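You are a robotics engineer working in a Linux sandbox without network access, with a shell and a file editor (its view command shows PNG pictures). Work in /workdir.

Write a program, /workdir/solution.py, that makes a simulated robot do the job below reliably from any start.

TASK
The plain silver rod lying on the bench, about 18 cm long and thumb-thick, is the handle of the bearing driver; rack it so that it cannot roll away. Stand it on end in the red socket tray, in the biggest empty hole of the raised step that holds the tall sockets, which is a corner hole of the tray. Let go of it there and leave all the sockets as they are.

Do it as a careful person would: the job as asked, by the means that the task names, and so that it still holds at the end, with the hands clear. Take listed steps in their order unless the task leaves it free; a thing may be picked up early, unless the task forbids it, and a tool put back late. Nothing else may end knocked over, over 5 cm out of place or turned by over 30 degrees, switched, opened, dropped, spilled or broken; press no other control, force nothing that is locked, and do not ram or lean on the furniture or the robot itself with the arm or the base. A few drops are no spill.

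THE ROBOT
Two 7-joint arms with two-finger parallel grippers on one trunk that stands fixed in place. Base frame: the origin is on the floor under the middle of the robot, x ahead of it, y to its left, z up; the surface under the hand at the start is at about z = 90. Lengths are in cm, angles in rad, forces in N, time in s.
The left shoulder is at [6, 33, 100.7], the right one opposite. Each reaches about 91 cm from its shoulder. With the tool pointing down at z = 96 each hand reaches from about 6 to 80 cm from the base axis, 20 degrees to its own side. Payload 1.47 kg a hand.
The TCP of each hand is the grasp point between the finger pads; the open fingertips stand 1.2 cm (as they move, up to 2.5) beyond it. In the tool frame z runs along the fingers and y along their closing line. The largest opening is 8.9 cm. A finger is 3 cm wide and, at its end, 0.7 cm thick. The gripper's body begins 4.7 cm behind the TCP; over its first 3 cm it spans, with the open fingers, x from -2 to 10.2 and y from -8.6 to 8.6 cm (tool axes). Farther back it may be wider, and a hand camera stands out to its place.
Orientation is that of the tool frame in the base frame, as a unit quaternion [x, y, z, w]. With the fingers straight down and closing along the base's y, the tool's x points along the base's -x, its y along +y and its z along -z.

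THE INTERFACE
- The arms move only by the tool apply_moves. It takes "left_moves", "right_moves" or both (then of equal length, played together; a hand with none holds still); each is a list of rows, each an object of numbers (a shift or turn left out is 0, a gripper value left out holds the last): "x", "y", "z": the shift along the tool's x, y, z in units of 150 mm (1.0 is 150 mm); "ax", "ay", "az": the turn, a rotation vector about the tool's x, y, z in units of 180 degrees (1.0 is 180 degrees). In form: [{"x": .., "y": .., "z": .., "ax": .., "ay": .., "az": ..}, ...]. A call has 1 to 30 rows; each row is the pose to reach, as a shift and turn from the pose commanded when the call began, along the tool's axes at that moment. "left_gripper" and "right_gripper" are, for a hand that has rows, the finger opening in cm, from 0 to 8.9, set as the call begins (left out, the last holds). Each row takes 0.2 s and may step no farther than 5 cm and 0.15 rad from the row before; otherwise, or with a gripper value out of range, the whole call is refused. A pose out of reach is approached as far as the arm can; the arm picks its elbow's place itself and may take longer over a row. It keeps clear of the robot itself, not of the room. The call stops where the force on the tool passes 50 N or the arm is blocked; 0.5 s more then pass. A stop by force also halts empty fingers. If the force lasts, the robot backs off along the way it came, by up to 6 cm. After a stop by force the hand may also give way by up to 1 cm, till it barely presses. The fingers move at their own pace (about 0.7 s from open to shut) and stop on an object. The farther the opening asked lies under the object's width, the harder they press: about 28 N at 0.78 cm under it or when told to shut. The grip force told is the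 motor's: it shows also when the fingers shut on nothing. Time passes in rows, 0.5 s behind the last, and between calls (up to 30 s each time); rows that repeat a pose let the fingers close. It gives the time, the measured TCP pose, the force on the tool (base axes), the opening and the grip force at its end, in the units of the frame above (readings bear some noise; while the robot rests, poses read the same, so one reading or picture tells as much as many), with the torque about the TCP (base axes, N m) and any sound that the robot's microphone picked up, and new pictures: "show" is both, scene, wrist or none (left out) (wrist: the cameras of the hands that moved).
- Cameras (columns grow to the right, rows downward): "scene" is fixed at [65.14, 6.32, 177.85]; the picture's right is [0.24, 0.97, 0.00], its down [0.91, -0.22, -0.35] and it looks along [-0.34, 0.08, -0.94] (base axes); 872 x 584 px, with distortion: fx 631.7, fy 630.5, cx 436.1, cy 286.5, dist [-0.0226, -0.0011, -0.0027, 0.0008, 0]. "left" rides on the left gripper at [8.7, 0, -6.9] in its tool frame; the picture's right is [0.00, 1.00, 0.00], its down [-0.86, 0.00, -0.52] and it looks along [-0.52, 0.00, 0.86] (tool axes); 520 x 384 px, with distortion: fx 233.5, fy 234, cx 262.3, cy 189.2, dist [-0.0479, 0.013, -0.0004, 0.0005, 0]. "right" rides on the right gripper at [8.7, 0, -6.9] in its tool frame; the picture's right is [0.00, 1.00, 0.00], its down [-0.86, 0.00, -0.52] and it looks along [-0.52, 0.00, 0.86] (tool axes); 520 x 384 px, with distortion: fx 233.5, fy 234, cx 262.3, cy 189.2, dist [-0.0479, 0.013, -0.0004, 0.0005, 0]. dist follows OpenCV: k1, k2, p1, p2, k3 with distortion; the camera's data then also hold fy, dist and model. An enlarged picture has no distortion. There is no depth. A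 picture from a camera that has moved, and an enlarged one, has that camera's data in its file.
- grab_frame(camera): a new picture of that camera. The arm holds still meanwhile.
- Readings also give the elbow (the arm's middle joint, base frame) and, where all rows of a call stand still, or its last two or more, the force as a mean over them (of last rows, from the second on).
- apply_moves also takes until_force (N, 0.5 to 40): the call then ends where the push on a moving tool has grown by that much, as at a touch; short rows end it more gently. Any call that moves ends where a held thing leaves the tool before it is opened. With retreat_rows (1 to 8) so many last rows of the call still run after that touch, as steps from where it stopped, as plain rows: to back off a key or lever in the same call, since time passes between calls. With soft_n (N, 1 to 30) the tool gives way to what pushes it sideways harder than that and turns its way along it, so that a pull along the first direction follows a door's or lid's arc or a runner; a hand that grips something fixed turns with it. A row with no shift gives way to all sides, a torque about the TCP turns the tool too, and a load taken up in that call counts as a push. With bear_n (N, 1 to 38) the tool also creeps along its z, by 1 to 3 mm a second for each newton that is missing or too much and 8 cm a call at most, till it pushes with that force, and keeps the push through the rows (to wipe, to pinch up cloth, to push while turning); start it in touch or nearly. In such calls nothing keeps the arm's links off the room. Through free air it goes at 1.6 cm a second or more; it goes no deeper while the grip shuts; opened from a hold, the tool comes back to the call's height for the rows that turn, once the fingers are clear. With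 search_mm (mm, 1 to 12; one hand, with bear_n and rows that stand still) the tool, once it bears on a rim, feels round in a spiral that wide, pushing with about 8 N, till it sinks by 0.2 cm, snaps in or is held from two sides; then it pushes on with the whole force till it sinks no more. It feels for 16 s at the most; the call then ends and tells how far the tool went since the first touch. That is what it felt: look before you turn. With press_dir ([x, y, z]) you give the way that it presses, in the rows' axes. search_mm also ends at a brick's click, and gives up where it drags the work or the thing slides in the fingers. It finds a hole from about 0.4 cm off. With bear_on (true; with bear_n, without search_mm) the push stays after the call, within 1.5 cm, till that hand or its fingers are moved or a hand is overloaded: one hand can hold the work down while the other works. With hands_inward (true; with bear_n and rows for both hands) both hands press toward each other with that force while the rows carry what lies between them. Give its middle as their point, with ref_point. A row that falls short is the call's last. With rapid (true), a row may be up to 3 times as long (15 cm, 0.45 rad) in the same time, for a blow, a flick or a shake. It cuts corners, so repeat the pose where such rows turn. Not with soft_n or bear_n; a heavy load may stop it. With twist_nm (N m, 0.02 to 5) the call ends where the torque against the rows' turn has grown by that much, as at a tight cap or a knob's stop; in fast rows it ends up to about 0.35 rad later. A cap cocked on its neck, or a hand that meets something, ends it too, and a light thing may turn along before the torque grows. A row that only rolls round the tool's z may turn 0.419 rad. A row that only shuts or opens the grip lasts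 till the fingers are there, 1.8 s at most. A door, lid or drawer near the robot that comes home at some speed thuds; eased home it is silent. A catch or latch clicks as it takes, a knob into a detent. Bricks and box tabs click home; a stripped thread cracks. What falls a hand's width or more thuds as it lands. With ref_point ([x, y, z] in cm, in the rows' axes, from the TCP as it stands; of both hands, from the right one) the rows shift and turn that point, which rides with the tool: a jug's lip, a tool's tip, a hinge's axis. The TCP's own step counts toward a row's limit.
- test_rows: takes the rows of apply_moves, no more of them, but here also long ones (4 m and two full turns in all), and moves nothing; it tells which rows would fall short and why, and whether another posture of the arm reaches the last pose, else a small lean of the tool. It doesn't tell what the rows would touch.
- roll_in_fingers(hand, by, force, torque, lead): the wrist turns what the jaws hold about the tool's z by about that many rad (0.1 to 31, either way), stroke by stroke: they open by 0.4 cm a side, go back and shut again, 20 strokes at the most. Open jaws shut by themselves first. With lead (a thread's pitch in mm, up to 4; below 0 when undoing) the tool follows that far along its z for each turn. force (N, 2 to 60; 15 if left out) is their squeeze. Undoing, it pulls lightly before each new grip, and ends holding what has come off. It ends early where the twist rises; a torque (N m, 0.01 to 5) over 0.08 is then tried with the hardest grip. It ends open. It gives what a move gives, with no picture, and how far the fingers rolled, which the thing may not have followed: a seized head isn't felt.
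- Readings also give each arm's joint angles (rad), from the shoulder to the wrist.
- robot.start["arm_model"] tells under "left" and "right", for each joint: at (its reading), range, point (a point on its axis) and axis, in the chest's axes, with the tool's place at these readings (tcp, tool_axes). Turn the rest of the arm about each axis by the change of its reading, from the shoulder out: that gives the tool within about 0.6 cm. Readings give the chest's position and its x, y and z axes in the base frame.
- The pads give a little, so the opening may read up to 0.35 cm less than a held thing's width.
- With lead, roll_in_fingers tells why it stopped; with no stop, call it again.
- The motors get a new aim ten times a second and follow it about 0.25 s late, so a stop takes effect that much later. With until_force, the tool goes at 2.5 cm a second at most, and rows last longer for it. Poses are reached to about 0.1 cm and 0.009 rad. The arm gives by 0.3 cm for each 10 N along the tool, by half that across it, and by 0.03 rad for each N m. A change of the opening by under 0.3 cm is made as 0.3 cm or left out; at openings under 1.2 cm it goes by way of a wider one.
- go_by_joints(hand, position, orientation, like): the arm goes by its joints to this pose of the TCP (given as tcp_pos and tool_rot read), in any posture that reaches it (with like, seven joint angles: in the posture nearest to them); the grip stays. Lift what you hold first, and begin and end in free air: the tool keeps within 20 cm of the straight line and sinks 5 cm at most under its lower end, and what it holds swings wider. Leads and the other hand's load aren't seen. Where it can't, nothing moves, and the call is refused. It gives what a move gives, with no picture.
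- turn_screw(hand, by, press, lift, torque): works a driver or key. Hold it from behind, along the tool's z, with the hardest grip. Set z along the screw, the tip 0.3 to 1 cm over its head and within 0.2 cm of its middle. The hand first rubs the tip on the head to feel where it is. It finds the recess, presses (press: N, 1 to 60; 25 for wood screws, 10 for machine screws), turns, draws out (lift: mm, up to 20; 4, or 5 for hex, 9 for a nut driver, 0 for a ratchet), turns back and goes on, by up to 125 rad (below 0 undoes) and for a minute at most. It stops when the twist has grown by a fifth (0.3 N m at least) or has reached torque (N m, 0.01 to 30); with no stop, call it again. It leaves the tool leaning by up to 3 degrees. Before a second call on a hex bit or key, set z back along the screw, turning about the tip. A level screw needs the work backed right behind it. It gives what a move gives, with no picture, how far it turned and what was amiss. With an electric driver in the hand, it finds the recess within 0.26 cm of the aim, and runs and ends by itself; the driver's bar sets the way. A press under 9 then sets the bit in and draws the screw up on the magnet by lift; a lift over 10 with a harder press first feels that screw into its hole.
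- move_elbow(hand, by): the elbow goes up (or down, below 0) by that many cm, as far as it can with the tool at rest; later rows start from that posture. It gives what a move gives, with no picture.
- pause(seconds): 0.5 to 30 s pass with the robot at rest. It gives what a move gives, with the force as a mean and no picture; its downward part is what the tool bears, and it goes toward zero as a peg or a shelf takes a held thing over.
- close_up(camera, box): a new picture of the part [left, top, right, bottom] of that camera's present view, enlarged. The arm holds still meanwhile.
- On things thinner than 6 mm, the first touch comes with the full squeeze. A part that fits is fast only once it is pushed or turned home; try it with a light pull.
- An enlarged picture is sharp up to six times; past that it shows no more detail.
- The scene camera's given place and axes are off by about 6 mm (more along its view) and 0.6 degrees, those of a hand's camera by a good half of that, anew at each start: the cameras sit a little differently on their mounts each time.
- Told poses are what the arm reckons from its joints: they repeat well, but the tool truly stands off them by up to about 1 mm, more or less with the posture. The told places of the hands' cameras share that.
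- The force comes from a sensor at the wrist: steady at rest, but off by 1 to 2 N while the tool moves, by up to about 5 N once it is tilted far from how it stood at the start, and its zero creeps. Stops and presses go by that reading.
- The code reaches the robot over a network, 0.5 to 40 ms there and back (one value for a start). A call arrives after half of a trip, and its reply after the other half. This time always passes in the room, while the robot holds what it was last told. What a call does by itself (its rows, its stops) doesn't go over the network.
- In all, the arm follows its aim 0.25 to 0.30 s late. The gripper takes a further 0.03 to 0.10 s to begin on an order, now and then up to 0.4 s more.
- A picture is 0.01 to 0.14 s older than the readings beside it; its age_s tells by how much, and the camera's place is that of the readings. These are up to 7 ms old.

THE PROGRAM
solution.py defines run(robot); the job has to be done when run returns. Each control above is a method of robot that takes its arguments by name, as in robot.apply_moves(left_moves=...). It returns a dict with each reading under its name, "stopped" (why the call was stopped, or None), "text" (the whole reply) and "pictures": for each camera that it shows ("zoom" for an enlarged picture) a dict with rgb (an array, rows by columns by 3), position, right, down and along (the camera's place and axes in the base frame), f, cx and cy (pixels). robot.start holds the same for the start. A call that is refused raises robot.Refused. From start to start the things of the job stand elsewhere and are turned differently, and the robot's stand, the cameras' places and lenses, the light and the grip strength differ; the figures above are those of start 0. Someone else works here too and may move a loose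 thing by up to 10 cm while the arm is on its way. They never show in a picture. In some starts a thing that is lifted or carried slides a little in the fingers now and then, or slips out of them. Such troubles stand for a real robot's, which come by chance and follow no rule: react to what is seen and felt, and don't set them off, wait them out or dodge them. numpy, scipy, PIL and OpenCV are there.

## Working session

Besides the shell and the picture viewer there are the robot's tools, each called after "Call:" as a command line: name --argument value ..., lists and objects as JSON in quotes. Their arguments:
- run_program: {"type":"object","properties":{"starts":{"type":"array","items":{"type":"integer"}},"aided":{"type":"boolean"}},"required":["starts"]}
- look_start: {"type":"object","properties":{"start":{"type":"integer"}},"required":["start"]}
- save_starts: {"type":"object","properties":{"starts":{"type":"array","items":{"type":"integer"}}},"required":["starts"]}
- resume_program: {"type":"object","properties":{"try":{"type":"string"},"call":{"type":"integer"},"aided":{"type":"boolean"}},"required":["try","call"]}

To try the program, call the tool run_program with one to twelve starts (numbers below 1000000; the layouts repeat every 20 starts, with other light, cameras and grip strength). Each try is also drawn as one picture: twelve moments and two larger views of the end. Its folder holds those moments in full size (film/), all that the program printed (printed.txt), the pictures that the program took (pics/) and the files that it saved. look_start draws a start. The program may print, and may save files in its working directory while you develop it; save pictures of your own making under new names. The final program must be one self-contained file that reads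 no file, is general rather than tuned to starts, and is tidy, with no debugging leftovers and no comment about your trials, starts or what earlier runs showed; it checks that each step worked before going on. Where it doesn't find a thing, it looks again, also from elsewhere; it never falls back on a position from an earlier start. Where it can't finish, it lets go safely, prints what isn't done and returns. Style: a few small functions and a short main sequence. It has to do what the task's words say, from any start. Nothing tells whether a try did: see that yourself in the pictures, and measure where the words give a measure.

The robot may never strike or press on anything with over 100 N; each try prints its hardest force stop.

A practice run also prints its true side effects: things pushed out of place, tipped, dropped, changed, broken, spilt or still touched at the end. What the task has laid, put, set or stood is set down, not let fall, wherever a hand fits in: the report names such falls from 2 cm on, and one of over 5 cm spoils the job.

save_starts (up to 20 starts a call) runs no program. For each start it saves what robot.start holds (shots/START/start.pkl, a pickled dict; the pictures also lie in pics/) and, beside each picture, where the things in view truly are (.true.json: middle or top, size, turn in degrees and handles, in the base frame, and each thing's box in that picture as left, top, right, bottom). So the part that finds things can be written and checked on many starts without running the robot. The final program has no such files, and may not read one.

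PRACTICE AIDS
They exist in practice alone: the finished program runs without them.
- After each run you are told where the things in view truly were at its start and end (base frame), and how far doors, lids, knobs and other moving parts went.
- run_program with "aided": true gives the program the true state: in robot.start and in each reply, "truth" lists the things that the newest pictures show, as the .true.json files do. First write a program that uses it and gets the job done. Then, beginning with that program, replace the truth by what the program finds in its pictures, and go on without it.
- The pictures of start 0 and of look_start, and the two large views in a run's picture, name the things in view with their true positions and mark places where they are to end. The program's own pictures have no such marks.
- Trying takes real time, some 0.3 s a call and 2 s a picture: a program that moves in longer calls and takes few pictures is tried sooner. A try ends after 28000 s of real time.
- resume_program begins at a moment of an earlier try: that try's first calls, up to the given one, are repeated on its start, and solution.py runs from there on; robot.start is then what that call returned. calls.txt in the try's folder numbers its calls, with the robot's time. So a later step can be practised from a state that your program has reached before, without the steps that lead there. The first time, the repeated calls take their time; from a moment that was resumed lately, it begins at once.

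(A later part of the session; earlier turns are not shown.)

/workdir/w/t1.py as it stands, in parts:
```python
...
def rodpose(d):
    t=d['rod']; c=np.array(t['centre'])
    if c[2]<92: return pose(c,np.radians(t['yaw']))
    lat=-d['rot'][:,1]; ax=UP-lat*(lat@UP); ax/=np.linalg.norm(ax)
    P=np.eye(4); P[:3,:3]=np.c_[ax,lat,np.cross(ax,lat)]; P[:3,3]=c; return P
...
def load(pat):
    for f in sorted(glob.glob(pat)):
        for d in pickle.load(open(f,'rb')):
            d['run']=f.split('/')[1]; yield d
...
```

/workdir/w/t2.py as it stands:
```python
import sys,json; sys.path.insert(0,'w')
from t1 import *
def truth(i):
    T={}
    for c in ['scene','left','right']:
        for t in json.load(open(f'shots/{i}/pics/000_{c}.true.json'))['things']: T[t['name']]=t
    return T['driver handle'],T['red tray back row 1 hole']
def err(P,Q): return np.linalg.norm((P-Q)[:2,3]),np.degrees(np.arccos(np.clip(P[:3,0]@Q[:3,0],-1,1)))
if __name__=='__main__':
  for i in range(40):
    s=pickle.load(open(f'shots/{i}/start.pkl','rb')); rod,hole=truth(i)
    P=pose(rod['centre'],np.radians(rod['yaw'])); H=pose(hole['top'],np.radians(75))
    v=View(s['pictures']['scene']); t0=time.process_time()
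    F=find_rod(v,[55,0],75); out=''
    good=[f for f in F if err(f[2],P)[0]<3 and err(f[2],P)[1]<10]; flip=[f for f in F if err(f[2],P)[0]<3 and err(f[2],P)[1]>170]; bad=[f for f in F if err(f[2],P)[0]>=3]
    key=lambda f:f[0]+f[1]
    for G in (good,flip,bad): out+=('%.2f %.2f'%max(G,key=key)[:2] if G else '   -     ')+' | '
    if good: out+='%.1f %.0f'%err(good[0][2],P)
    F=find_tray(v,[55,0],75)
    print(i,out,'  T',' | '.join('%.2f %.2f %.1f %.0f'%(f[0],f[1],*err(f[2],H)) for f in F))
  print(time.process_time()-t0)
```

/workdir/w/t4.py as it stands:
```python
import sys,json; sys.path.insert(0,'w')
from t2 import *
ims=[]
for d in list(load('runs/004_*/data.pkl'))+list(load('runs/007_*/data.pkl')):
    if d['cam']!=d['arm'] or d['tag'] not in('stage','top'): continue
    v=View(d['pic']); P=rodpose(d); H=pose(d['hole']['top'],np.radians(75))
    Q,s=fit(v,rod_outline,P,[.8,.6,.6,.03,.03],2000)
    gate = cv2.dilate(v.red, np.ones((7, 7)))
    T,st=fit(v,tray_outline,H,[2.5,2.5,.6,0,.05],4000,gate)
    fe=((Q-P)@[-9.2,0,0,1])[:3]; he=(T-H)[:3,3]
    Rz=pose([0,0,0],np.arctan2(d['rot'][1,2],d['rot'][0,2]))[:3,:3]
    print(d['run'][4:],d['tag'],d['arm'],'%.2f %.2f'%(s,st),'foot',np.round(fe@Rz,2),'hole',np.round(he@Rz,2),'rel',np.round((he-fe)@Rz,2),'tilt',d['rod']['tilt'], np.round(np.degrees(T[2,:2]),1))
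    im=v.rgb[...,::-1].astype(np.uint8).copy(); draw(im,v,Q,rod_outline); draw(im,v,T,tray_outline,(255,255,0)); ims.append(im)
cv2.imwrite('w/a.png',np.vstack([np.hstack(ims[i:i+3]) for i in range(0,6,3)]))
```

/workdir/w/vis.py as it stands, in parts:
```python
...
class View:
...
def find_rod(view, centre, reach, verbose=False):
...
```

View /workdir/w/a.png

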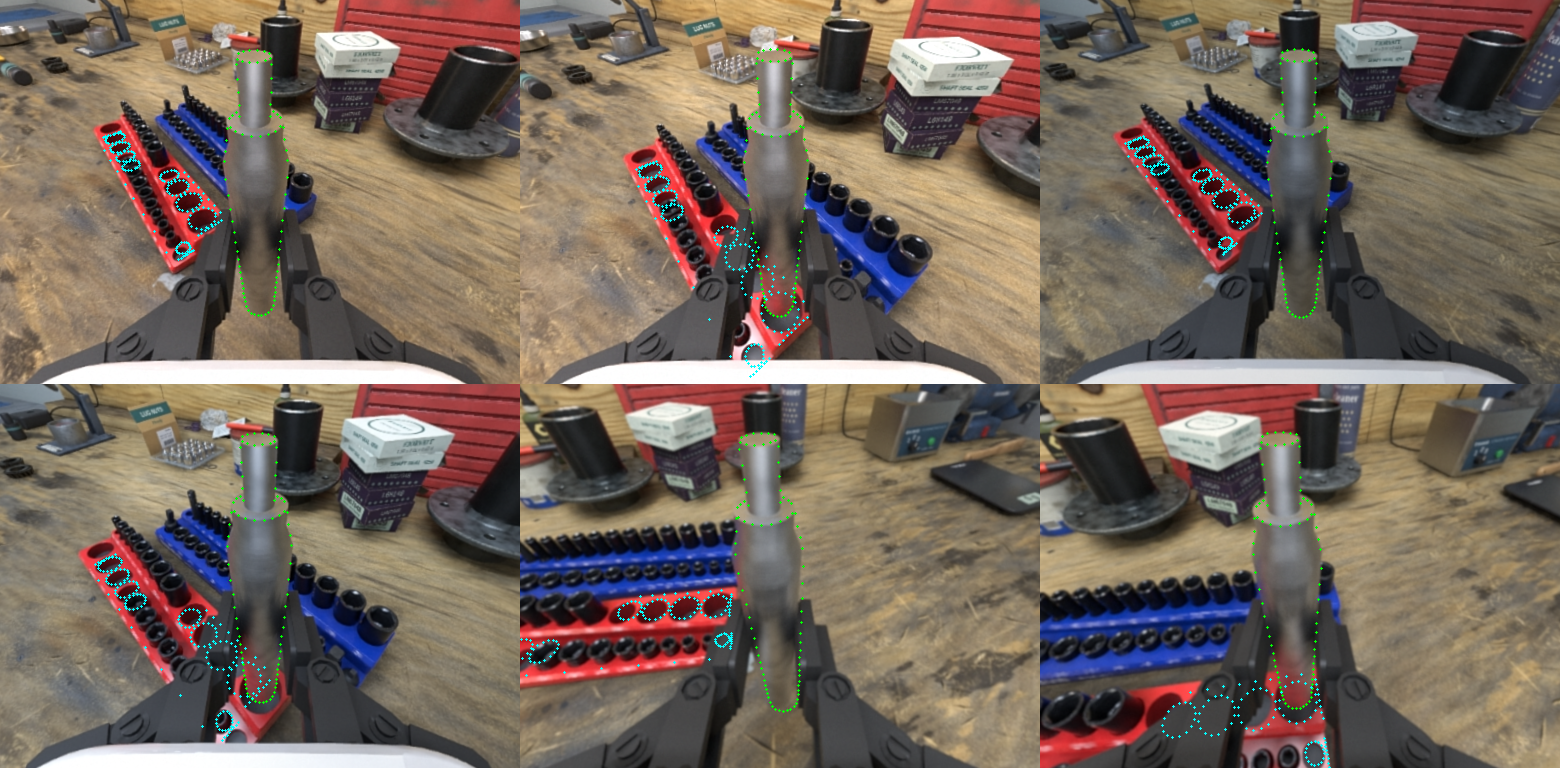

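```bash
cd /workdir && sed -i "s/H=pose(d\['hole'\]\['top'\],/H=pose(d['hole']['top']+3.4*UP,/" w/t4.py && python w/t4.py
```

```text
start11 stage right 0.66 0.75 foot [0.56 0.17 0.1 ] hole [0.22 0.12 0.3 ] rel [-0.34 -0.06  0.19] tilt 90 [0.9 0. ]
start11 top right 0.60 0.50 foot [0.48 0.2  0.24] hole [0.34 0.13 0.52] rel [-0.13 -0.06  0.29] tilt 90 [0.5 0. ]
start2 stage right 0.69 0.76 foot [0.48 0.11 0.45] hole [ 0.44 -0.05  0.57] rel [-0.04 -0.16  0.12] tilt 90 [0.8 0. ]
start2 top right 0.64 0.51 foot [0.42 0.15 0.69] hole [0.45 0.06 0.85] rel [ 0.03 -0.1   0.16] tilt 90 [0.5 0. ]
start3 stage left 0.46 0.35 foot [-0.52  0.06  0.42] hole [-0.13  0.72  0.4 ] rel [ 0.39  0.66 -0.02] tilt 90 [-0.6 -0. ]
start3 top left 0.59 0.21 foot [-0.33  0.61  0.44] hole [-0.27  0.67  0.63] rel [0.06 0.07 0.19] tilt 90 [0. 0.]
start5 stage right 0.64 0.73 foot [ 0.08 -0.05  0.08] hole [-0.23 -0.23  0.41] rel [-0.32 -0.18  0.32] tilt 90 [0.9 0. ]
start5 top right 0.55 0.58 foot [-0.12 -0.06 -0.01] hole [-0.08 -0.08  0.36] rel [ 0.03 -0.02  0.37] tilt 90 [0.7 0. ]
start7 stage left 0.58 0.42 foot [0.02 0.2  0.  ] hole [-0.04  0.13  0.23] rel [-0.06 -0.07  0.22] tilt 90 [-0.1 -0. ]
start7 top left 0.67 0.21 foot [-0.05  0.2  -0.21] hole [0.1  0.16 0.14] rel [ 0.15 -0.04  0.34] tilt 90 [0.4 0. ]
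start9 stage right 0.67 0.75 foot [0.31 0.27 0.04] hole [0.01 0.13 0.24] rel [-0.3  -0.14  0.2 ] tilt 90 [0.5 0. ]
start9 top right 0.67 0.53 foot [0.21 0.31 0.07] hole [0.25 0.25 0.24] rel [ 0.04 -0.06  0.17] tilt 90 [0.4 0. ]
```

View /workdir/w/a.png

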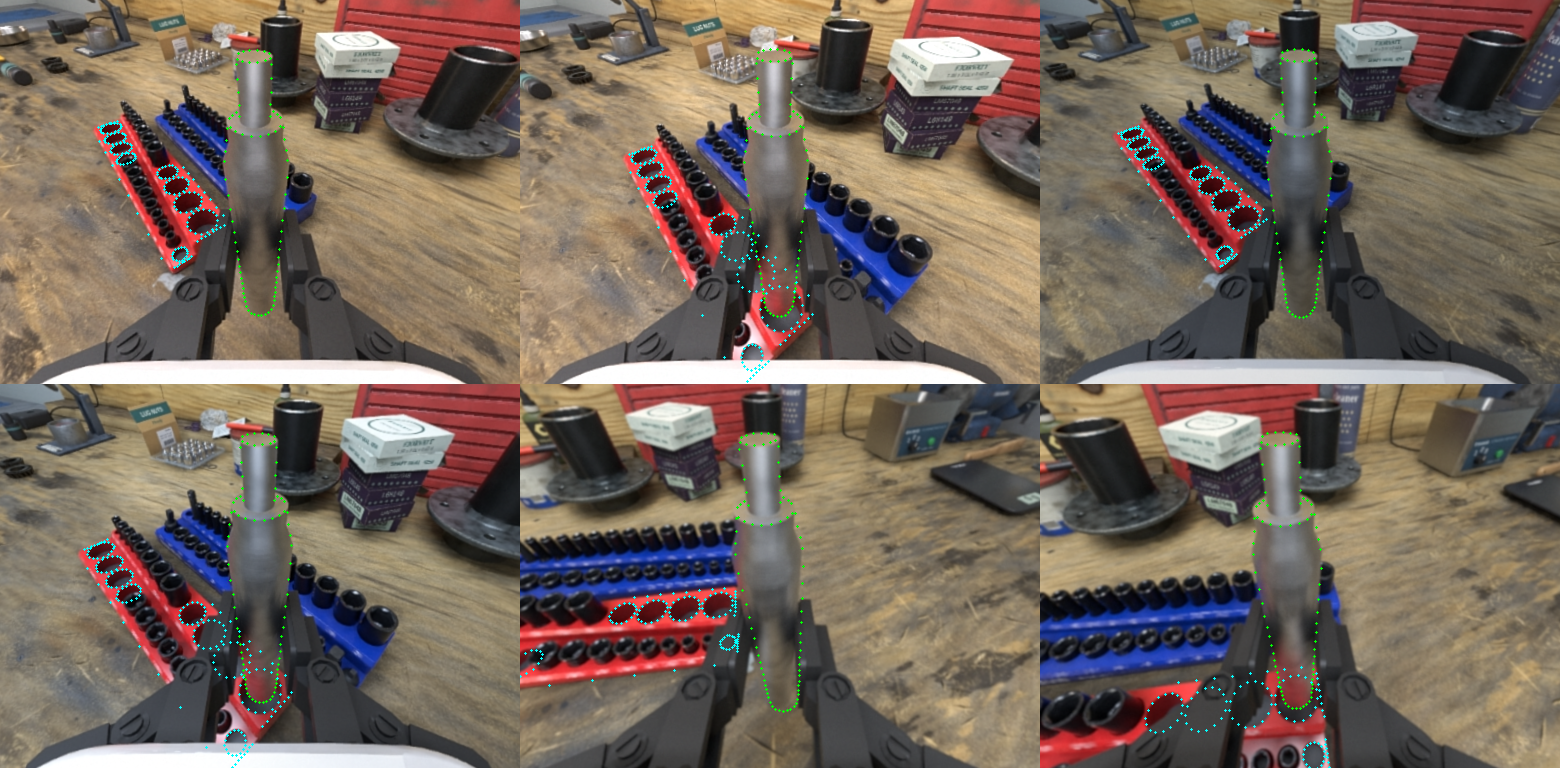

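```bash
cd /workdir && ls runs/006_start13 runs/006_start13/* | head -40; tail -5 runs/006_start13/calls.txt | cut -c1-300; cat > w/t5.py <<'E'
import sys,json; sys.path.insert(0,'w')
from t2 import *
ims=[]
for d in list(load('runs/004_*/data.pkl'))+list(load('runs/007_*/data.pkl')):
    if d['cam']=='zoom': print('zoom',d['pic']['rgb'].shape,d['pic'].keys())
    if d['cam']!=d['arm'] or d['tag'] not in('h15','after') or not d['rod']: continue
    v=View(d['pic']); P=rodpose(d); t0=time.process_time()
    F=find_rod(v,P[:3,3]+[2,2,0],30); out=''
    good=[f for f in F if err(f[2],P)[0]<3 and err(f[2],P)[1]<10]; flip=[f for f in F if err(f[2],P)[0]<3 and err(f[2],P)[1]>170]; bad=[f for f in F if err(f[2],P)[0]>=3]
    for G in (good,flip,bad): out+=('%.2f %.2f'%max(G,key=lambda f:f[1])[:2] if G else '   -     ')+' | '
    if good: out+='%.1f %.0f'%err(good[0][2],P)
    print(d['run'][4:],d['tag'],out,'%.2f'%fit(v,rod_outline,P,[.8,.6,.6,.03,.03],2000)[1], '%.2f'%(time.process_time()-t0))
    if d['tag']=='h15': ims.append(cv2.resize(v.rgb[...,::-1].astype(np.uint8),None,fx=.6,fy=.6))
cv2.imwrite('w/a.png',np.vstack([np.hstack(ims[i:i+4]) for i in range(0,12,4)]))
E
python w/t5.py
```

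```text
runs/006_start13/calls.txt
runs/006_start13/film.png
runs/006_start13/log.txt
runs/006_start13/printed.txt
runs/006_start13/solution.py

runs/006_start13:
calls.txt
film
film.png
log.txt
pics
printed.txt
solution.py

runs/006_start13/film:
00_0s.png
01_8s.png
02_8s.png
03_14s.png
04_14s.png
05_19s.png
06_19s.png
07_25s.png
08_25s.png
09_32s.png
10_32s.png
11_33s.png

runs/006_start13/pics:
000_left.json
000_left.png
000_right.json
000_right.png
000_scene.json
000_scene.png
004_right.json
004_right.png
14 26.7 s apply_moves
15 28.3 s apply_moves
16 30.1 s apply_moves
17 31.6 s apply_moves
18 33.2 s apply_moves
start11 h15 0.49 0.43 | 0.49 0.42 | 0.38 0.31 | 0.3 3 0.45 0.28
zoom (385, 520, 3) dict_keys(['position', 'right', 'down', 'along', 'f', 'cx', 'cy', 'age_s', 'rgb'])
start13 h15 0.45 0.42 | 0.45 0.39 | 0.44 0.32 | 1.1 1 0.43 0.24
start13 h15 0.47 0.41 | 0.47 0.39 | 0.47 0.39 | 0.9 2 0.42 0.24
start13 h15 0.50 0.40 | 0.50 0.38 | 0.37 0.27 | 0.4 0 0.40 0.24
start16 h15 0.44 0.43 | 0.44 0.44 | 0.42 0.33 | 0.3 0 0.42 0.25
start16 h15 0.49 0.45 | 0.49 0.42 | 0.39 0.23 | 0.4 0 0.45 0.24
start16 h15 0.48 0.40 | 0.48 0.45 | 0.31 0.34 | 0.4 1 0.42 0.24
start16 h15 0.46 0.48 | 0.46 0.44 | 0.43 0.25 | 0.4 0 0.52 0.24
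start2 h15 0.36 0.43 | 0.36 0.48 | 0.36 0.29 | 0.4 2 0.44 0.25
start2 h15 0.37 0.44 | 0.37 0.44 | 0.35 0.29 | 0.5 3 0.40 0.26
start2 h15 0.36 0.40 | 0.36 0.43 | 0.34 0.28 | 0.6 3 0.40 0.24
start3 h15 0.43 0.37 | 0.43 0.40 | 0.50 0.39 | 0.4 2 0.38 0.24
start3 h15 0.41 0.52 | 0.41 0.42 | 0.50 0.26 | 0.7 0 0.52 0.23
zoom (385, 520, 3) dict_keys(['position', 'right', 'down', 'along', 'f', 'cx', 'cy', 'age_s', 'rgb'])
start5 h15 0.49 0.41 | 0.49 0.40 | 0.49 0.43 | 0.3 2 0.41 0.25
zoom (385, 520, 3) dict_keys(['position', 'right', 'down', 'along', 'f', 'cx', 'cy', 'age_s', 'rgb'])
start7 h15 0.45 0.41 | 0.45 0.42 | 0.38 0.28 | 0.7 0 0.41 0.24
start7 h15 0.46 0.41 | 0.46 0.43 | 0.35 0.35 | 0.5 1 0.43 0.24
start9 h15 0.49 0.63 | 0.49 0.48 | 0.48 0.44 | 0.4 0 0.64 0.26
start9 h15 0.50 0.57 | 0.50 0.43 | 0.30 0.18 | 0.4 0 0.58 0.25
zoom (385, 520, 3) dict_keys(['position', 'right', 'down', 'along', 'f', 'cx', 'cy', 'age_s', 'rgb'])
zoom (385, 520, 3) dict_keys(['position', 'right', 'down', 'along', 'f', 'cx', 'cy', 'age_s', 'rgb'])
zoom (385, 520, 3) dict_keys(['position', 'right', 'down', 'along', 'f', 'cx', 'cy', 'age_s', 'rgb'])
zoom (385, 520, 3) dict_keys(['position', 'right', 'down', 'along', 'f', 'cx', 'cy', 'age_s', 'rgb'])
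zoom (385, 520, 3) dict_keys(['position', 'right', 'down', 'along', 'f', 'cx', 'cy', 'age_s', 'rgb'])
```

View /workdir/w/a.png

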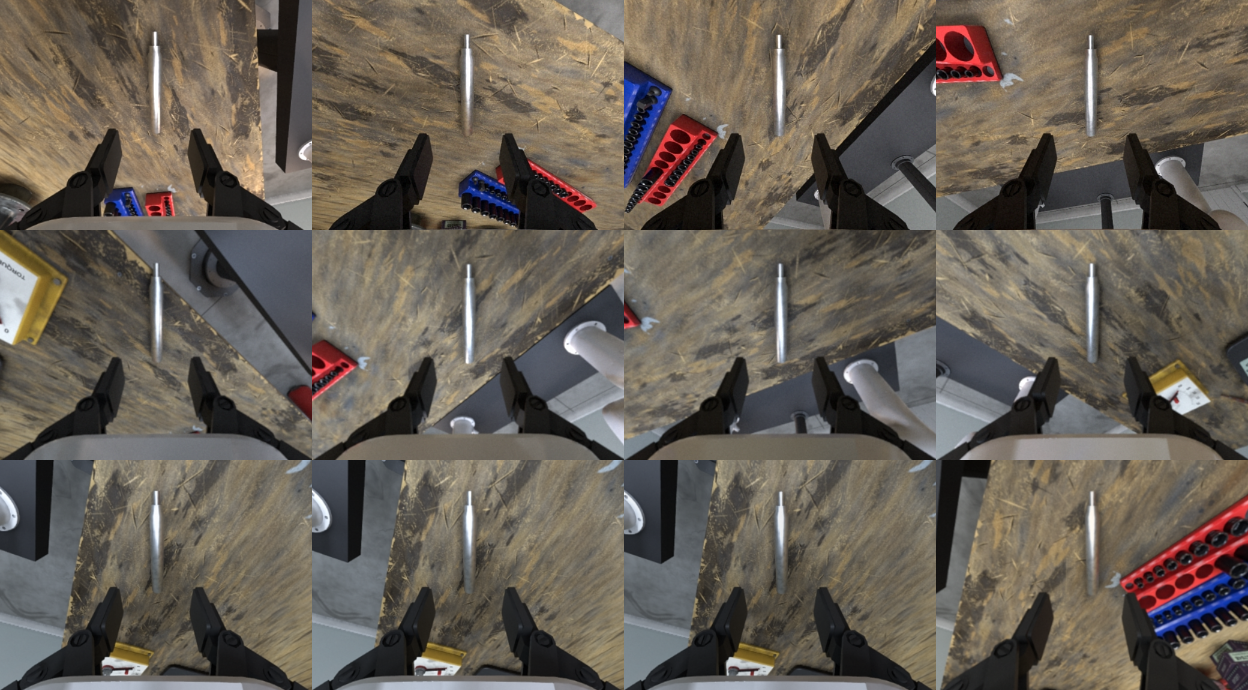

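```bash
cd /workdir && cat > w/arm.py <<'E'
import numpy as np
from scipy.spatial.transform import Rotation

def pose(position=(0, 0, 0), yaw=0.0, pitch=0.0):
    out = np.eye(4)
    out[:3, :3] = Rotation.from_euler("ZY", [yaw, -pitch]).as_matrix()
    out[:3, 3] = position
    return out

def heading(yaw):
    return np.array([np.cos(yaw), np.sin(yaw), 0.0])

def nearest_turn(angle, near):
    return near + (angle - near + np.pi) % (2 * np.pi) - np.pi

TOOL = np.diag([1.0, -1, -1, 1])

class Arm:
    def __init__(self, robot, side, readings):
        self.robot, self.side, self.readings = robot, side, readings
        self.sign = 1 if side == "left" else -1
        self.shoulder = np.array([6.0, 33.0 * self.sign, 100.7])

    def read(self, name):
        return np.array(self.readings[f"{self.side}_{name}"])

    def bearing(self, point):
        return np.arctan2(point[1] - self.shoulder[1], point[0] - self.shoulder[0])

    def hand(self):
        tool = pose(self.read("tcp_pos"))
        tool[:3, :3] = Rotation.from_quat(self.read("tool_rot")).as_matrix()
        return tool @ TOOL

    def stance(self):
        hand = self.hand()
        roll = self.bearing(hand[:3, 3]) + self.sign * self.read("joint angles")[6]
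        yaw = nearest_turn(np.arctan2(-hand[0, 1], hand[1, 1]), roll)
        return np.r_[hand[:3, 3], yaw, np.arctan2(hand[2, 0], hand[2, 2])]

    def path(self, stances, step, turn):
        path = [self.stance()]
        for stance in stances:
            change = stance - path[-1]
            count = int(max(np.linalg.norm(change[:3]) / step, np.linalg.norm(change[3:]) / turn)) + 1
            path += list(np.linspace(path[-1], stance, count + 1)[1:])
        return path[1:]

    def rows(self, path):
        back, turn, rows = np.linalg.inv(self.hand() @ TOOL), np.zeros(3), []
        for stance in path:
            move = back @ pose(stance[:3], *stance[3:]) @ TOOL
            short = Rotation.from_matrix(move[:3, :3]).as_rotvec()
            long = short * (1 - 2 * np.pi / (np.linalg.norm(short) + 1e-9))
            turn = short if np.linalg.norm(short - turn) <= np.linalg.norm(long - turn) else long
            rows.append(dict(zip(("x", "y", "z", "ax", "ay", "az"), np.r_[move[:3, 3] / 15, turn / np.pi].tolist())))
        return {f"{self.side}_moves": rows}

    def reaches(self, *stances):
        return "fall short" not in self.robot.test_rows(**self.rows(self.path(stances, 15, 0.5)))["text"]

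    def go(self, *stances, step=4.0, grip=None, touch=None):
        options = {f"{self.side}_gripper": grip, "until_force": touch}
        options = {name: value for name, value in options.items() if value is not None}
        path = self.path(stances, step, 0.13)
        for first in range(0, len(path), 22):
            self.readings.update(self.robot.apply_moves(**self.rows(path[first:first + 22]), **options))
            if self.readings["stopped"]:
                break
        return self.readings["stopped"]

    def park(self):
        place = [32.0, 45.0 * self.sign, 120.0]
        self.go(np.r_[place, self.bearing(place), 0])
E
cat w/arm.py > solution.py; cat >> solution.py <<'E'

import pickle
UP=np.array([0,0,1.]); FOOT=np.array([-9.2,0,0,1]); LEAN=np.radians(15)
DATA=[]
def thing(r, name):
    for t in r["truth"]:
        if name in t["name"]: return t
def stance(held, foot, yaw, rise):
    pitch = rise - np.arctan2(held[2,0], held[0,0])
    return np.r_[foot - (pose(yaw=yaw, pitch=pitch) @ held @ FOOT)[:3], yaw, pitch]
def run(robot):
    last=dict(robot.start); arms=[Arm(robot,s,last) for s in("left","right")]
    hole=thing(robot.start,"hole")
    def rec(tag,r,arm,**k):
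        for cam,p in r["pictures"].items():
            DATA.append(dict(tag=tag,cam=cam,pic=p,rod=thing(r,"handle"),hole=hole,hand=arm.hand(),rot=(arm.hand()@TOOL)[:3,:3],arm=arm.side,**k))
        return r
    def zoom(tag,cam,r,arm,c):
        p=r["pictures"][cam]; A=np.array([p["right"],p["down"],p["along"]]); q=A@(c-p["position"])
        u=q[0]/q[2]*p["f"]+p["cx"]; v=q[1]/q[2]*p["f"]+p["cy"]; h=13*p["f"]/q[2]; H,W=p["rgb"].shape[:2]
        rec(tag,robot.close_up(camera=cam,box=[int(max(u-h,0)),int(max(v-h,0)),int(min(u+h,W)),int(min(v+h,H))]),arm)
    try:
        for a in arms: a.park()
        r=rec("scene",robot.grab_frame(camera="scene"),arms[0]); print(list(r))
        c=np.array(thing(r,"handle")["centre"]); zoom("scenezoom","scene",r,arms[0],c)
        zoom("trayzoom","scene",r,arms[0],np.array(hole["top"])+[0,10,0])
        arm=min(arms,key=lambda a:np.linalg.norm(a.shoulder-c))
        p=[45,15*arm.sign,122]; arm.go(np.r_[p,0,0.7]); r=rec("survey",robot.grab_frame(camera=arm.side),arm)
        zoom("surveyzoom",arm.side,r,arm,c)
        rng=np.random.default_rng(int(abs(c[0]*100)))
        s=rng.uniform(0,6); lean=LEAN+rng.uniform(-.15,.1)
        for flip in (1,0):
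            t=thing(robot.grab_frame(camera="scene"),"handle") or thing(robot.grab_frame(camera=arm.side),"handle"); c=np.array(t["centre"])
            yaw=nearest_turn(np.radians(t["yaw"])+flip*np.pi,arm.bearing(c))
            held=np.linalg.inv(pose([1,0,1.75],0,-LEAN))
            g=stance(held,c-9.2*heading(yaw),yaw,0)
            print(arm.side,np.round(g,2),arm.reaches(g+[0,0,15,0,.44],g))
            arm.go(g+[0,0,15,0,.44],grip=5.5); r=rec("h15"+"f"*flip,robot.grab_frame(camera=arm.side),arm)
            if not flip: zoom("h15zoom",arm.side,r,arm,c)
            arm.go(g+[0,0,4,0,0]); r=rec("h4"+"f"*flip,robot.grab_frame(camera=arm.side),arm)
            if flip: arm.go(g+[0,0,15,0,.44])
        c=np.array(thing(r,"handle")["centre"])
        held=np.linalg.inv(pose([s,0,1.8],0,-lean)); g=stance(held,c-9.2*heading(yaw),yaw,0)
        print(arm.go(g+[0,0,3,0,0]),arm.go(g,touch=6),arm.go(g,grip=0),arm.read("gripper_width"))
        rec("shut",robot.grab_frame(camera=arm.side),arm,held=held)
        h=np.array(hole["top"]); b=arm.bearing(h); F=h-10*heading(b)-7.5*heading(b+np.pi/2); F[2]=94.8
        M=F-14*heading(b)
        way=[stance(held,M+(F-M)*t,b,t*np.pi/2) for t in np.linspace(0,1,4)]
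        print(arm.go(g+[0,0,4,0,0],np.r_[way[0][:3],g[3:]],*way,step=3),arm.read("gripper_width"))
        rec("stage",robot.grab_frame(camera=arm.side),arm,held=held)
        if arm.read("gripper_width")>1:
            print(arm.go(*way[::-1],step=3)); print(arm.go(way[0]-[0,0,4.5,0,0],touch=6),arm.stance(),arm.read("contact_force")); arm.go(arm.stance(),grip=5.5)
            arm.go(arm.stance()+[0,0,15,0,0])
    finally:
        pickle.dump(DATA,open("data.pkl","wb"))
E
```

```text
(no output)
```

Call:
run_program --starts '[4,6,10,15,18,19,31,38]' --aided true

```text
start 4: the program crashed; ended at 26 s after 20 calls; force stops 0; side effects: none; picture: runs/009_start4/film.png
truly, at the start (base frame, cm): driver handle middle [61.6, -38.0, 91.2], turned 124.0 degrees; red tray back row 1 hole top [72.7, 2.3, 90.4], turned -105.0 degrees; tester hex middle [55.2, -58.9, 95.0], turned to 0.0 degrees (shut 0.0, open 60.0); vice screw bar middle [34.0, -96.0, 94.6], turned to 0.0 degrees (shut 0.0, open 200.0); vice jaw middle [41.0, -96.0, 97.0], slid to 0.0 (shut 0.0, open 8.0); red peak pointer middle [59.8, -56.7, 94.6], turned to 0.0 degrees (shut 0.0, open 62.0); short socket middle [69.3, 4.4, 91.7], turned -111.0 degrees; short socket middle [69.9, 6.4, 91.7], turned -131.0 degrees; short socket middle [70.4, 8.4, 91.7], turned -107.0 degrees; short socket middle [71.0, 10.5, 91.7], turned -139.0 degrees; short socket middle [71.8, 12.6, 91.8], turned -35.0 degrees
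truly, at the end (base frame, cm): driver handle middle [70.0, -37.3, 91.2], turned 121.0 degrees; red tray back row 1 hole top [72.7, 2.3, 90.4], turned -105.0 degrees; red peak pointer middle [59.8, -56.7, 94.6], turned to 0.0 degrees (shut 0.0, open 62.0); tester hex middle [55.2, -58.9, 95.0], turned to 0.0 degrees (shut 0.0, open 60.0); parts scale middle [85.0, -63.0, 90.9], turned -90.0 degrees; parts scale tare button middle [76.4, -68.5, 91.9], slid to -0.0 (shut 0.0, open 0.2); small drive adapter middle [78.7, -4.5, 91.7], turned -64.0 degrees; deep socket middle [83.3, -5.0, 93.5], turned 36.0 degrees; large drive adapter middle [79.3, -2.5, 92.2], turned -62.0 degrees; deep socket middle [84.1, -2.1, 93.5], turned 110.0 degrees; short socket middle [80.1, -0.5, 91.7], turned -152.0 degrees; bath timer dial middle [104.1, -56.6, 94.1], turned to -0.0 degrees (shut -50.0, open 50.0); short socket middle [80.6, 1.5, 91.7], turned 16.0 degrees; deep socket middle [84.9, 0.9, 93.5], turned 73.0 degrees; short socket middle [69.3, 4.4, 91.7], turned -111.0 degrees; rusty punch middle [71.3, -76.9, 90.6], turned -65.0 degrees
truly, parts that move: tester hex turns from 0 (shut) to 60 (open) degrees: 0 at the start, 0 to 0 on the way, 0 at the end; vice screw bar turns from 0 (shut) to 200 (open) degrees: 0 at the start, 0 to 0 on the way, 0 at the end; vice jaw slides from 0 (shut) to 80 (open) mm: 0 at the start, 0 to 0 on the way, 0 at the end; red peak pointer turns from 0 (shut) to 62 (open) degrees: 0 at the start, 0 to 0 on the way, 0 at the end; parts scale tare button slides from 0 (shut) to 2 (open) mm: -0 at the start, -0 to -0 on the way, -0 at the end; bath timer dial turns from -50 (shut) to 50 (open) degrees: -0 at the start, -0 to -0 on the way, -0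 at the end
['stopped', 'text', 'taken', 'truth', 'pictures']
right [ 62.16 -38.83  92.95  -0.98  -0.26] True
right [ 69.48 -36.44  92.95   2.11  -0.26] False
Traceback (most recent call last):
  File "solution.py", line 112, in run
    arm.go(g+[0,0,15,0,.44],grip=5.5); r=rec("h15"+"f"*flip,robot.grab_frame(camera=arm.side),arm)
    ~~~~~~^^^^^^^^^^^^^^^^^^^^^^^^^^^
  File "solution.py", line 67, in go
    self.readings.update(self.robot.apply_moves(**self.rows(path[first:first + 22]), **options))
                         ~~~~~~~~~~~~~~~~~~~~~~^^^^^^^^^^^^^^^^^^^^^^^^^^^^^^^^^^^^^^^^^^^^^^^^
Refused: row 1 steps farther than a row can; nothing moved

start 6: the program ran to its end; ended at 51 s after 36 calls; force stops 0; side effects: none; picture: runs/009_start6/film.png
truly, at the start (base frame, cm): driver handle middle [56.1, -14.4, 91.2], turned 67.0 degrees; red tray back row 1 hole top [72.7, 2.3, 90.4], turned -105.0 degrees; short socket middle [69.3, 4.4, 91.7], turned -111.0 degrees; short socket middle [69.9, 6.4, 91.7], turned -131.0 degrees; short socket middle [70.4, 8.4, 91.7], turned -107.0 degrees; short socket middle [71.0, 10.5, 91.7], turned -139.0 degrees; short socket middle [71.8, 12.6, 91.8], turned -35.0 degrees; short socket middle [72.5, 15.0, 91.8], turned -109.0 degrees
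truly, at the end (base frame, cm): driver handle middle [63.7, -12.7, 91.2], turned 28.0 degrees; red tray back row 1 hole top [72.7, 2.3, 90.4], turned -105.0 degrees; small drive adapter middle [78.7, -4.5, 91.7], turned -64.0 degrees; short socket middle [69.3, 4.4, 91.7], turned -111.0 degrees; large drive adapter middle [79.3, -2.5, 92.2], turned -62.0 degrees; short socket middle [80.1, -0.5, 91.7], turned -152.0 degrees; short socket middle [69.9, 6.4, 91.7], turned -131.0 degrees; deep socket middle [83.3, -5.0, 93.5], turned 36.0 degrees; short socket middle [80.6, 1.5, 91.7], turned 16.0 degrees; short socket middle [70.4, 8.4, 91.7], turned -107.0 degrees; deep socket middle [84.1, -2.1, 93.5], turned 110.0 degrees; short socket middle [81.2, 3.7, 91.7], turned 66.0 degrees; short socket middle [71.0, 10.5, 91.7], turned -139.0 degrees; deep socket middle [84.9, 0.9, 93.5], turned 73.0 degrees; short socket middle [81.7, 5.7, 91.7], turned -142.0 degrees; short socket middle [71.8, 12.6, 91.8], turned -35.0 degrees
truly, parts that move: tester hex turns from 0 (shut) to 60 (open) degrees: 0 at the start, 0 to 0 on the way, 0 at the end; red peak pointer turns from 0 (shut) to 62 (open) degrees: 0 at the start, 0 to 0 on the way, 0 at the end
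['stopped', 'text', 'taken', 'truth', 'pictures']
right [ 55.71 -15.32  92.95  -1.97  -0.26] True
right [ 56.49 -13.48  92.95   1.17  -0.26] True
None None None 2.41
None 2.41
None
stopped in row 2 (right hand): the force on the tool changed by as much as was asked; the commanded pose now lies on the row's line, as far along as the tool got [66.75       -9.34       92.94        0.48343585 -0.13733896] [-0.4 -0.2 -0.8]

start 10: the program ran to its end; ended at 54 s after 37 calls; force stops 0; side effects: none; picture: runs/009_start10/film.png
truly, at the start (base frame, cm): driver handle middle [46.5, -22.8, 91.2], turned -5.0 degrees; red tray back row 1 hole top [72.7, 7.3, 90.4], turned -105.0 degrees; short socket middle [69.3, 9.4, 91.7], turned -111.0 degrees; short socket middle [69.9, 11.4, 91.7], turned -131.0 degrees; short socket middle [70.4, 13.4, 91.7], turned -107.0 degrees; short socket middle [71.0, 15.5, 91.7], turned -139.0 degrees; short socket middle [71.8, 17.6, 91.8], turned -35.0 degrees; tester hex middle [55.2, -53.9, 95.0], turned to 0.0 degrees (shut 0.0, open 60.0); short socket middle [72.5, 20.0, 91.8], turned -109.0 degrees
truly, at the end (base frame, cm): driver handle middle [64.8, -8.0, 91.2], turned 31.0 degrees; red tray back row 1 hole top [72.7, 7.3, 90.4], turned -105.0 degrees; small drive adapter middle [78.7, 0.5, 91.7], turned -64.0 degrees; short socket middle [69.3, 9.4, 91.7], turned -111.0 degrees; large drive adapter middle [79.3, 2.5, 92.2], turned -62.0 degrees; short socket middle [69.9, 11.4, 91.7], turned -131.0 degrees; short socket middle [80.1, 4.5, 91.7], turned -152.0 degrees; deep socket middle [83.3, 0.0, 93.5], turned 36.0 degrees; short socket middle [70.4, 13.4, 91.7], turned -107.0 degrees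; short socket middle [80.6, 6.5, 91.7], turned 16.0 degrees; deep socket middle [84.1, 2.9, 93.5], turned 110.0 degrees; short socket middle [81.2, 8.7, 91.7], turned 66.0 degrees; short socket middle [71.0, 15.5, 91.7], turned -139.0 degrees; deep socket middle [84.9, 5.9, 93.5], turned 73.0 degrees; short socket middle [81.7, 10.7, 91.7], turned -142.0 degrees; short socket middle [71.8, 17.6, 91.8], turned -35.0 degrees
truly, parts that move: tester hex turns from 0 (shut) to 60 (open) degrees: 0 at the start, 0 to 0 on the way, 0 at the end; red peak pointer turns from 0 (shut) to 62 (open) degrees: 0 at the start, 0 to 0 on the way, 0 at the end
['stopped', 'text', 'taken', 'truth', 'pictures']
right [ 45.5  -22.71  92.95   3.05  -0.26] True
right [ 4.750e+01 -2.289e+01  9.295e+01 -9.000e-02 -2.600e-01] True
None None None 2.4
None 2.4
None
stopped in row 2 (right hand): the force on the tool changed by as much as was asked; the commanded pose now lies on the row's line, as far along as the tool got [64.26       -6.5        93.1         0.54403514 -0.1543591 ] [ 0.   0.6 -1.7]

start 15: the program ran to its end; ended at 36 s after 30 calls; force stops 0; side effects: none; picture: runs/009_start15/film.png
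truly, at the start (base frame, cm): driver handle middle [55.1, -22.9, 91.2], turned -42.0 degrees; red tray back row 1 hole top [67.7, 2.3, 90.4], turned -105.0 degrees; tester hex middle [50.2, -58.9, 95.0], turned to 0.0 degrees (shut 0.0, open 60.0); red peak pointer middle [54.8, -56.7, 94.6], turned to 0.0 degrees (shut 0.0, open 62.0); vice jaw middle [36.0, -96.0, 97.0], slid to 0.0 (shut 0.0, open 8.0); vice screw bar middle [29.0, -96.0, 94.6], turned to 0.0 degrees (shut 0.0, open 200.0); short socket middle [64.3, 4.4, 91.7], turned -111.0 degrees; short socket middle [64.9, 6.4, 91.7], turned -131.0 degrees; short socket middle [65.4, 8.4, 91.7], turned -107.0 degrees; short socket middle [66.0, 10.5, 91.7], turned -139.0 degrees; short socket middle [66.8, 12.6, 91.8], turned -35.0 degrees; short socket middle [67.5, 15.0, 91.8], turned -109.0 degrees; short socket middle [68.3, 17.6, 91.8], turned -105.0 degrees; short socket middle [69.1, 20.4, 91.8], turned -103.0 degrees; deep socket middle [71.9, 15.8, 93.5], turned -85.0 degrees; socket tray middle [70.4, 18.2, 91.9], turned -105.0 degrees
truly, at the end (base frame, cm): driver handle middle [56.9, -17.1, 91.2], turned -35.0 degrees; red tray back row 1 hole top [67.7, 2.3, 90.4], turned -105.0 degrees; small drive adapter middle [73.7, -4.5, 91.7], turned -64.0 degrees; large drive adapter middle [74.3, -2.5, 92.2], turned -62.0 degrees; short socket middle [64.3, 4.4, 91.7], turned -111.0 degrees; deep socket middle [78.3, -5.0, 93.5], turned 36.0 degrees; short socket middle [75.1, -0.5, 91.7], turned -152.0 degrees; short socket middle [64.9, 6.4, 91.7], turned -131.0 degrees; short socket middle [75.6, 1.5, 91.7], turned 16.0 degrees; deep socket middle [79.1, -2.1, 93.5], turned 110.0 degrees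; short socket middle [65.4, 8.4, 91.7], turned -107.0 degrees; short socket middle [76.2, 3.7, 91.7], turned 66.0 degrees; deep socket middle [79.9, 0.9, 93.5], turned 73.0 degrees; short socket middle [76.7, 5.7, 91.7], turned -142.0 degrees; short socket middle [66.0, 10.5, 91.7], turned -139.0 degrees; deep socket middle [80.6, 3.7, 93.5], turned 36.0 degrees
truly, parts that move: tester hex turns from 0 (shut) to 60 (open) degrees: 0 at the start, 0 to 0 on the way, 0 at the end; red peak pointer turns from 0 (shut) to 62 (open) degrees: 0 at the start, 0 to 0 on the way, 0 at the end; vice jaw slides from 0 (shut) to 80 (open) mm: 0 at the start, 0 to 0 on the way, 0 at the end; vice screw bar turns from 0 (shut) to 200 (open) degrees: 0 at the start, 0 to 0 on the way, 0 at the end
['stopped', 'text', 'taken', 'truth', 'pictures']
right [ 54.36 -22.23  92.95   2.41  -0.26] True
right [ 55.84 -23.57  92.95  -0.73  -0.26] True
None None None 2.39
stopped in row 7 (right hand): the held thing left the tool; the commanded pose is now the measured one 0.0

start 18: the program ran to its end; ended at 50 s after 35 calls; force stops 0; side effects: none; picture: runs/009_start18/film.png
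truly, at the start (base frame, cm): driver handle middle [40.6, -12.2, 91.2], turned 66.0 degrees; red tray back row 1 hole top [67.7, 2.3, 90.4], turned -105.0 degrees; short socket middle [64.3, 4.4, 91.7], turned -111.0 degrees; short socket middle [64.9, 6.4, 91.7], turned -131.0 degrees; short socket middle [65.4, 8.4, 91.7], turned -107.0 degrees; short socket middle [66.0, 10.5, 91.7], turned -139.0 degrees; short socket middle [66.8, 12.6, 91.8], turned -35.0 degrees; short socket middle [67.5, 15.0, 91.8], turned -109.0 degrees; short socket middle [68.3, 17.6, 91.8], turned -105.0 degrees; short socket middle [69.1, 20.4, 91.8], turned -103.0 degrees; deep socket middle [71.9, 15.8, 93.5], turned -85.0 degrees; socket tray middle [70.4, 18.2, 91.9], turned -105.0 degrees; deep socket middle [72.8, 18.5, 93.5], turned -113.0 degrees; deep socket middle [73.7, 21.2, 93.5], turned -83.0 degrees; deep socket middle [74.4, 23.6, 93.5], turned 65.0 degrees; large drive adapter middle [74.3, -2.5, 92.2], turned -62.0 degrees
truly, at the end (base frame, cm): driver handle middle [59.1, -12.2, 91.2], turned 30.0 degrees; red tray back row 1 hole top [67.7, 2.3, 90.4], turned -105.0 degrees; small drive adapter middle [73.7, -4.5, 91.7], turned -64.0 degrees; short socket middle [64.3, 4.4, 91.7], turned -111.0 degrees; large drive adapter middle [74.3, -2.5, 92.2], turned -62.0 degrees; short socket middle [64.9, 6.4, 91.7], turned -131.0 degrees; deep socket middle [78.3, -5.0, 93.5], turned 36.0 degrees; short socket middle [75.1, -0.5, 91.7], turned -152.0 degrees; short socket middle [65.4, 8.4, 91.7], turned -107.0 degrees; short socket middle [75.6, 1.5, 91.7], turned 16.0 degrees; deep socket middle [79.1, -2.1, 93.5], turned 110.0 degrees; short socket middle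 [76.2, 3.7, 91.7], turned 66.0 degrees; short socket middle [66.0, 10.5, 91.7], turned -139.0 degrees; deep socket middle [79.9, 0.9, 93.5], turned 73.0 degrees; short socket middle [76.7, 5.7, 91.7], turned -142.0 degrees; short socket middle [66.8, 12.6, 91.8], turned -35.0 degrees
truly, parts that move: tester hex turns from 0 (shut) to 60 (open) degrees: 0 at the start, 0 to 0 on the way, 0 at the end; red peak pointer turns from 0 (shut) to 62 (open) degrees: 0 at the start, 0 to 0 on the way, 0 at the end
['stopped', 'text', 'taken', 'truth', 'pictures']
right [ 40.19 -13.11  92.95  -1.99  -0.26] True
right [ 45.28 -17.63  92.95   0.49  -0.26] True
None None None 2.39
None 2.39
None
stopped in row 2 (right hand): the force on the tool changed by as much as was asked; the commanded pose now lies on the row's line, as far along as the tool got [ 58.81       -11.46        93.06         0.51602319  -0.27724484] [ 0.2  0.  -2. ]

start 19: the program ran to its end; ended at 53 s after 37 calls; force stops 0; side effects: none; picture: runs/009_start19/film.png
truly, at the start (base frame, cm): driver handle middle [50.8, 3.4, 91.2], turned 6.0 degrees; red tray back row 1 hole top [72.7, 7.3, 90.4], turned -105.0 degrees; short socket middle [69.3, 9.4, 91.7], turned -111.0 degrees; short socket middle [69.9, 11.4, 91.7], turned -131.0 degrees; short socket middle [70.4, 13.4, 91.7], turned -107.0 degrees; short socket middle [71.0, 15.5, 91.7], turned -139.0 degrees; short socket middle [71.8, 17.6, 91.8], turned -35.0 degrees; short socket middle [72.5, 20.0, 91.8], turned -109.0 degrees; short socket middle [73.3, 22.6, 91.8], turned -105.0 degrees
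truly, at the end (base frame, cm): driver handle middle [56.9, 7.0, 91.2], turned -21.0 degrees; red tray back row 1 hole top [72.7, 7.3, 90.4], turned -105.0 degrees; short socket middle [69.3, 9.4, 91.7], turned -111.0 degrees; short socket middle [69.9, 11.4, 91.7], turned -131.0 degrees; short socket middle [70.4, 13.4, 91.7], turned -107.0 degrees; short socket middle [71.0, 15.5, 91.7], turned -139.0 degrees; short socket middle [71.8, 17.6, 91.8], turned -35.0 degrees; short socket middle [72.5, 20.0, 91.8], turned -109.0 degrees; large drive adapter middle [79.3, 2.5, 92.2], turned -62.0 degrees; small drive adapter middle [78.7, 0.5, 91.7], turned -64.0 degrees; short socket middle [80.1, 4.5, 91.7], turned -152.0 degrees; short socket middle [80.6, 6.5, 91.7], turned 16.0 degrees; short socket middle [73.3, 22.6, 91.8], turned -105.0 degrees; deep socket middle [76.9, 20.8, 93.5], turned -85.0 degrees; short socket middle [81.2, 8.7, 91.7], turned 66.0 degrees; short socket middle [81.7, 10.7, 91.7], turned -142.0 degrees
truly, parts that move: tester hex turns from 0 (shut) to 60 (open) degrees: 0 at the start, 0 to 0 on the way, 0 at the end; red peak pointer turns from 0 (shut) to 62 (open) degrees: 0 at the start, 0 to 0 on the way, 0 at the end
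['stopped', 'text', 'taken', 'truth', 'pictures']
left [49.81  3.3  92.95 -3.04 -0.26] True
left [51.79  3.5  92.95  0.1  -0.26] True
None None None 2.39
None 2.39
None
stopped in row 2 (left hand): the force on the tool changed by as much as was asked; the commanded pose now lies on the row's line, as far along as the tool got [57.17        5.26       92.93       -0.36737395 -0.20675436] [ 0.1  0.3 -2. ]

start 31: the program crashed; ended at 39 s after 31 calls; force stops 0; side effects: driver handle is still touched; picture: runs/009_start31/film.png
truly, at the start (base frame, cm): driver handle middle [52.8, -21.5, 91.2], turned -113.0 degrees; red tray back row 1 hole top [67.7, 12.3, 90.4], turned -105.0 degrees; short socket middle [64.3, 14.4, 91.7], turned -111.0 degrees; short socket middle [64.9, 16.4, 91.7], turned -131.0 degrees; short socket middle [65.4, 18.4, 91.7], turned -107.0 degrees; tester hex middle [50.3, -48.9, 95.0], turned to 0.0 degrees (shut 0.0, open 60.0); short socket middle [66.0, 20.5, 91.7], turned -139.0 degrees; red peak pointer middle [54.8, -46.7, 94.6], turned to 0.0 degrees (shut 0.0, open 62.0); short socket middle [66.8, 22.6, 91.8], turned -35.0 degrees; short socket middle [67.5, 25.0, 91.8], turned -109.0 degrees
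truly, at the end (base frame, cm): driver handle middle [60.6, 4.0, 94.4], turned -45.0 degrees; red tray back row 1 hole top [69.2, 15.8, 90.4], turned -104.0 degrees; small drive adapter middle [73.7, 5.5, 91.7], turned -64.0 degrees; large drive adapter middle [74.3, 7.5, 92.2], turned -62.0 degrees; short socket middle [75.1, 9.5, 91.7], turned -152.0 degrees; deep socket middle [78.3, 5.0, 93.5], turned 36.0 degrees; short socket middle [75.6, 11.5, 91.7], turned 16.0 degrees; deep socket middle [79.1, 7.9, 93.5], turned 110.0 degrees; short socket middle [65.7, 17.8, 91.7], turned -110.0 degrees; short socket middle [76.2, 13.7, 91.7], turned 66.0 degrees; deep socket middle [79.9, 10.9, 93.5], turned 73.0 degrees; short socket middle [66.2, 19.8, 91.7], turned -130.0 degrees; short socket middle [76.7, 15.7, 91.7], turned -142.0 degrees; deep socket middle [80.6, 13.7, 93.5], turned 36.0 degrees; short socket middle [66.7, 21.8, 91.7], turned -106.0 degrees; short socket middle [77.3, 17.8, 91.7], turned 36.0 degrees
truly, parts that move: tester hex turns from 0 (shut) to 60 (open) degrees: 0 at the start, 0 to 0 on the way, 0 at the end; red peak pointer turns from 0 (shut) to 62 (open) degrees: 0 at the start, 0 to 0 on the way, 0 at the end; parts scale tare button slides from 0 (shut) to 2 (open) mm: -0 at the start, -0 to -0 on the way, -0 at the end
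['stopped', 'text', 'taken', 'truth', 'pictures']
right [ 53.19 -20.58  92.95   1.17  -0.26] True
right [ 55.81 -17.62  92.95  -1.97  -0.26] True
None None None 2.36
Traceback (most recent call last):
  File "solution.py", line 123, in run
    print(arm.go(g+[0,0,4,0,0],np.r_[way[0][:3],g[3:]],*way,step=3),arm.read("gripper_width"))
          ~~~~~~^^^^^^^^^^^^^^^^^^^^^^^^^^^^^^^^^^^^^^^^^^^^^^^^^^^
  File "solution.py", line 67, in go
    self.readings.update(self.robot.apply_moves(**self.rows(path[first:first + 22]), **options))
                         ~~~~~~~~~~~~~~~~~~~~~~^^^^^^^^^^^^^^^^^^^^^^^^^^^^^^^^^^^^^^^^^^^^^^^^
Refused: row 1 steps farther than a row can; nothing moved

start 38: the program ran to its end; ended at 52 s after 36 calls; force stops 0; side effects: none; picture: runs/009_start38/film.png
truly, at the start (base frame, cm): driver handle middle [40.6, -12.2, 91.2], turned 66.0 degrees; red tray back row 1 hole top [67.7, 2.3, 90.4], turned -105.0 degrees; short socket middle [64.9, 6.4, 91.7], turned -131.0 degrees; short socket middle [64.3, 4.4, 91.7], turned -111.0 degrees; short socket middle [65.4, 8.4, 91.7], turned -107.0 degrees; short socket middle [66.0, 10.5, 91.7], turned -139.0 degrees; short socket middle [66.8, 12.6, 91.8], turned -35.0 degrees; short socket middle [67.5, 15.0, 91.8], turned -109.0 degrees; short socket middle [68.3, 17.6, 91.8], turned -105.0 degrees; short socket middle [69.1, 20.4, 91.8], turned -103.0 degrees; deep socket middle [71.9, 15.8, 93.5], turned -85.0 degrees; socket tray middle [70.4, 18.2, 91.9], turned -105.0 degrees; deep socket middle [72.8, 18.5, 93.5], turned -113.0 degrees; deep socket middle [73.7, 21.2, 93.5], turned -83.0 degrees; deep socket middle [74.4, 23.6, 93.5], turned 65.0 degrees
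truly, at the end (base frame, cm): driver handle middle [59.3, -12.9, 91.2], turned 30.0 degrees; red tray back row 1 hole top [67.7, 2.3, 90.4], turned -105.0 degrees; small drive adapter middle [73.7, -4.5, 91.7], turned -64.0 degrees; short socket middle [64.3, 4.4, 91.7], turned -111.0 degrees; large drive adapter middle [74.3, -2.5, 92.2], turned -62.0 degrees; short socket middle [64.9, 6.4, 91.7], turned -131.0 degrees; deep socket middle [78.3, -5.0, 93.5], turned 36.0 degrees; short socket middle [75.1, -0.5, 91.7], turned -152.0 degrees; short socket middle [65.4, 8.4, 91.7], turned -107.0 degrees; short socket middle [75.6, 1.5, 91.7], turned 16.0 degrees; deep socket middle [79.1, -2.1, 93.5], turned 110.0 degrees; short socket middle [66.0, 10.5, 91.7], turned -139.0 degrees; short socket middle [76.2, 3.7, 91.7], turned 66.0 degrees; deep socket middle [79.9, 0.9, 93.5], turned 73.0 degrees; short socket middle [76.7, 5.7, 91.7], turned -142.0 degrees; short socket middle [66.8, 12.6, 91.8], turned -35.0 degrees
truly, parts that move: tester hex turns from 0 (shut) to 60 (open) degrees: 0 at the start, 0 to 0 on the way, 0 at the end; red peak pointer turns from 0 (shut) to 62 (open) degrees: 0 at the start, 0 to 0 on the way, 0 at the end
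['stopped', 'text', 'taken', 'truth', 'pictures']
right [ 40.19 -13.11  92.95  -1.99  -0.26] True
right [ 41.01 -11.29  92.95   1.15  -0.26] True
None None None 2.4
None 2.4
None
stopped in row 2 (right hand): the force on the tool changed by as much as was asked; the commanded pose now lies on the row's line, as far along as the tool got [ 58.78       -11.51        92.98         0.5170642   -0.27852403] [ 0.7 -0.1 -1.7]
```

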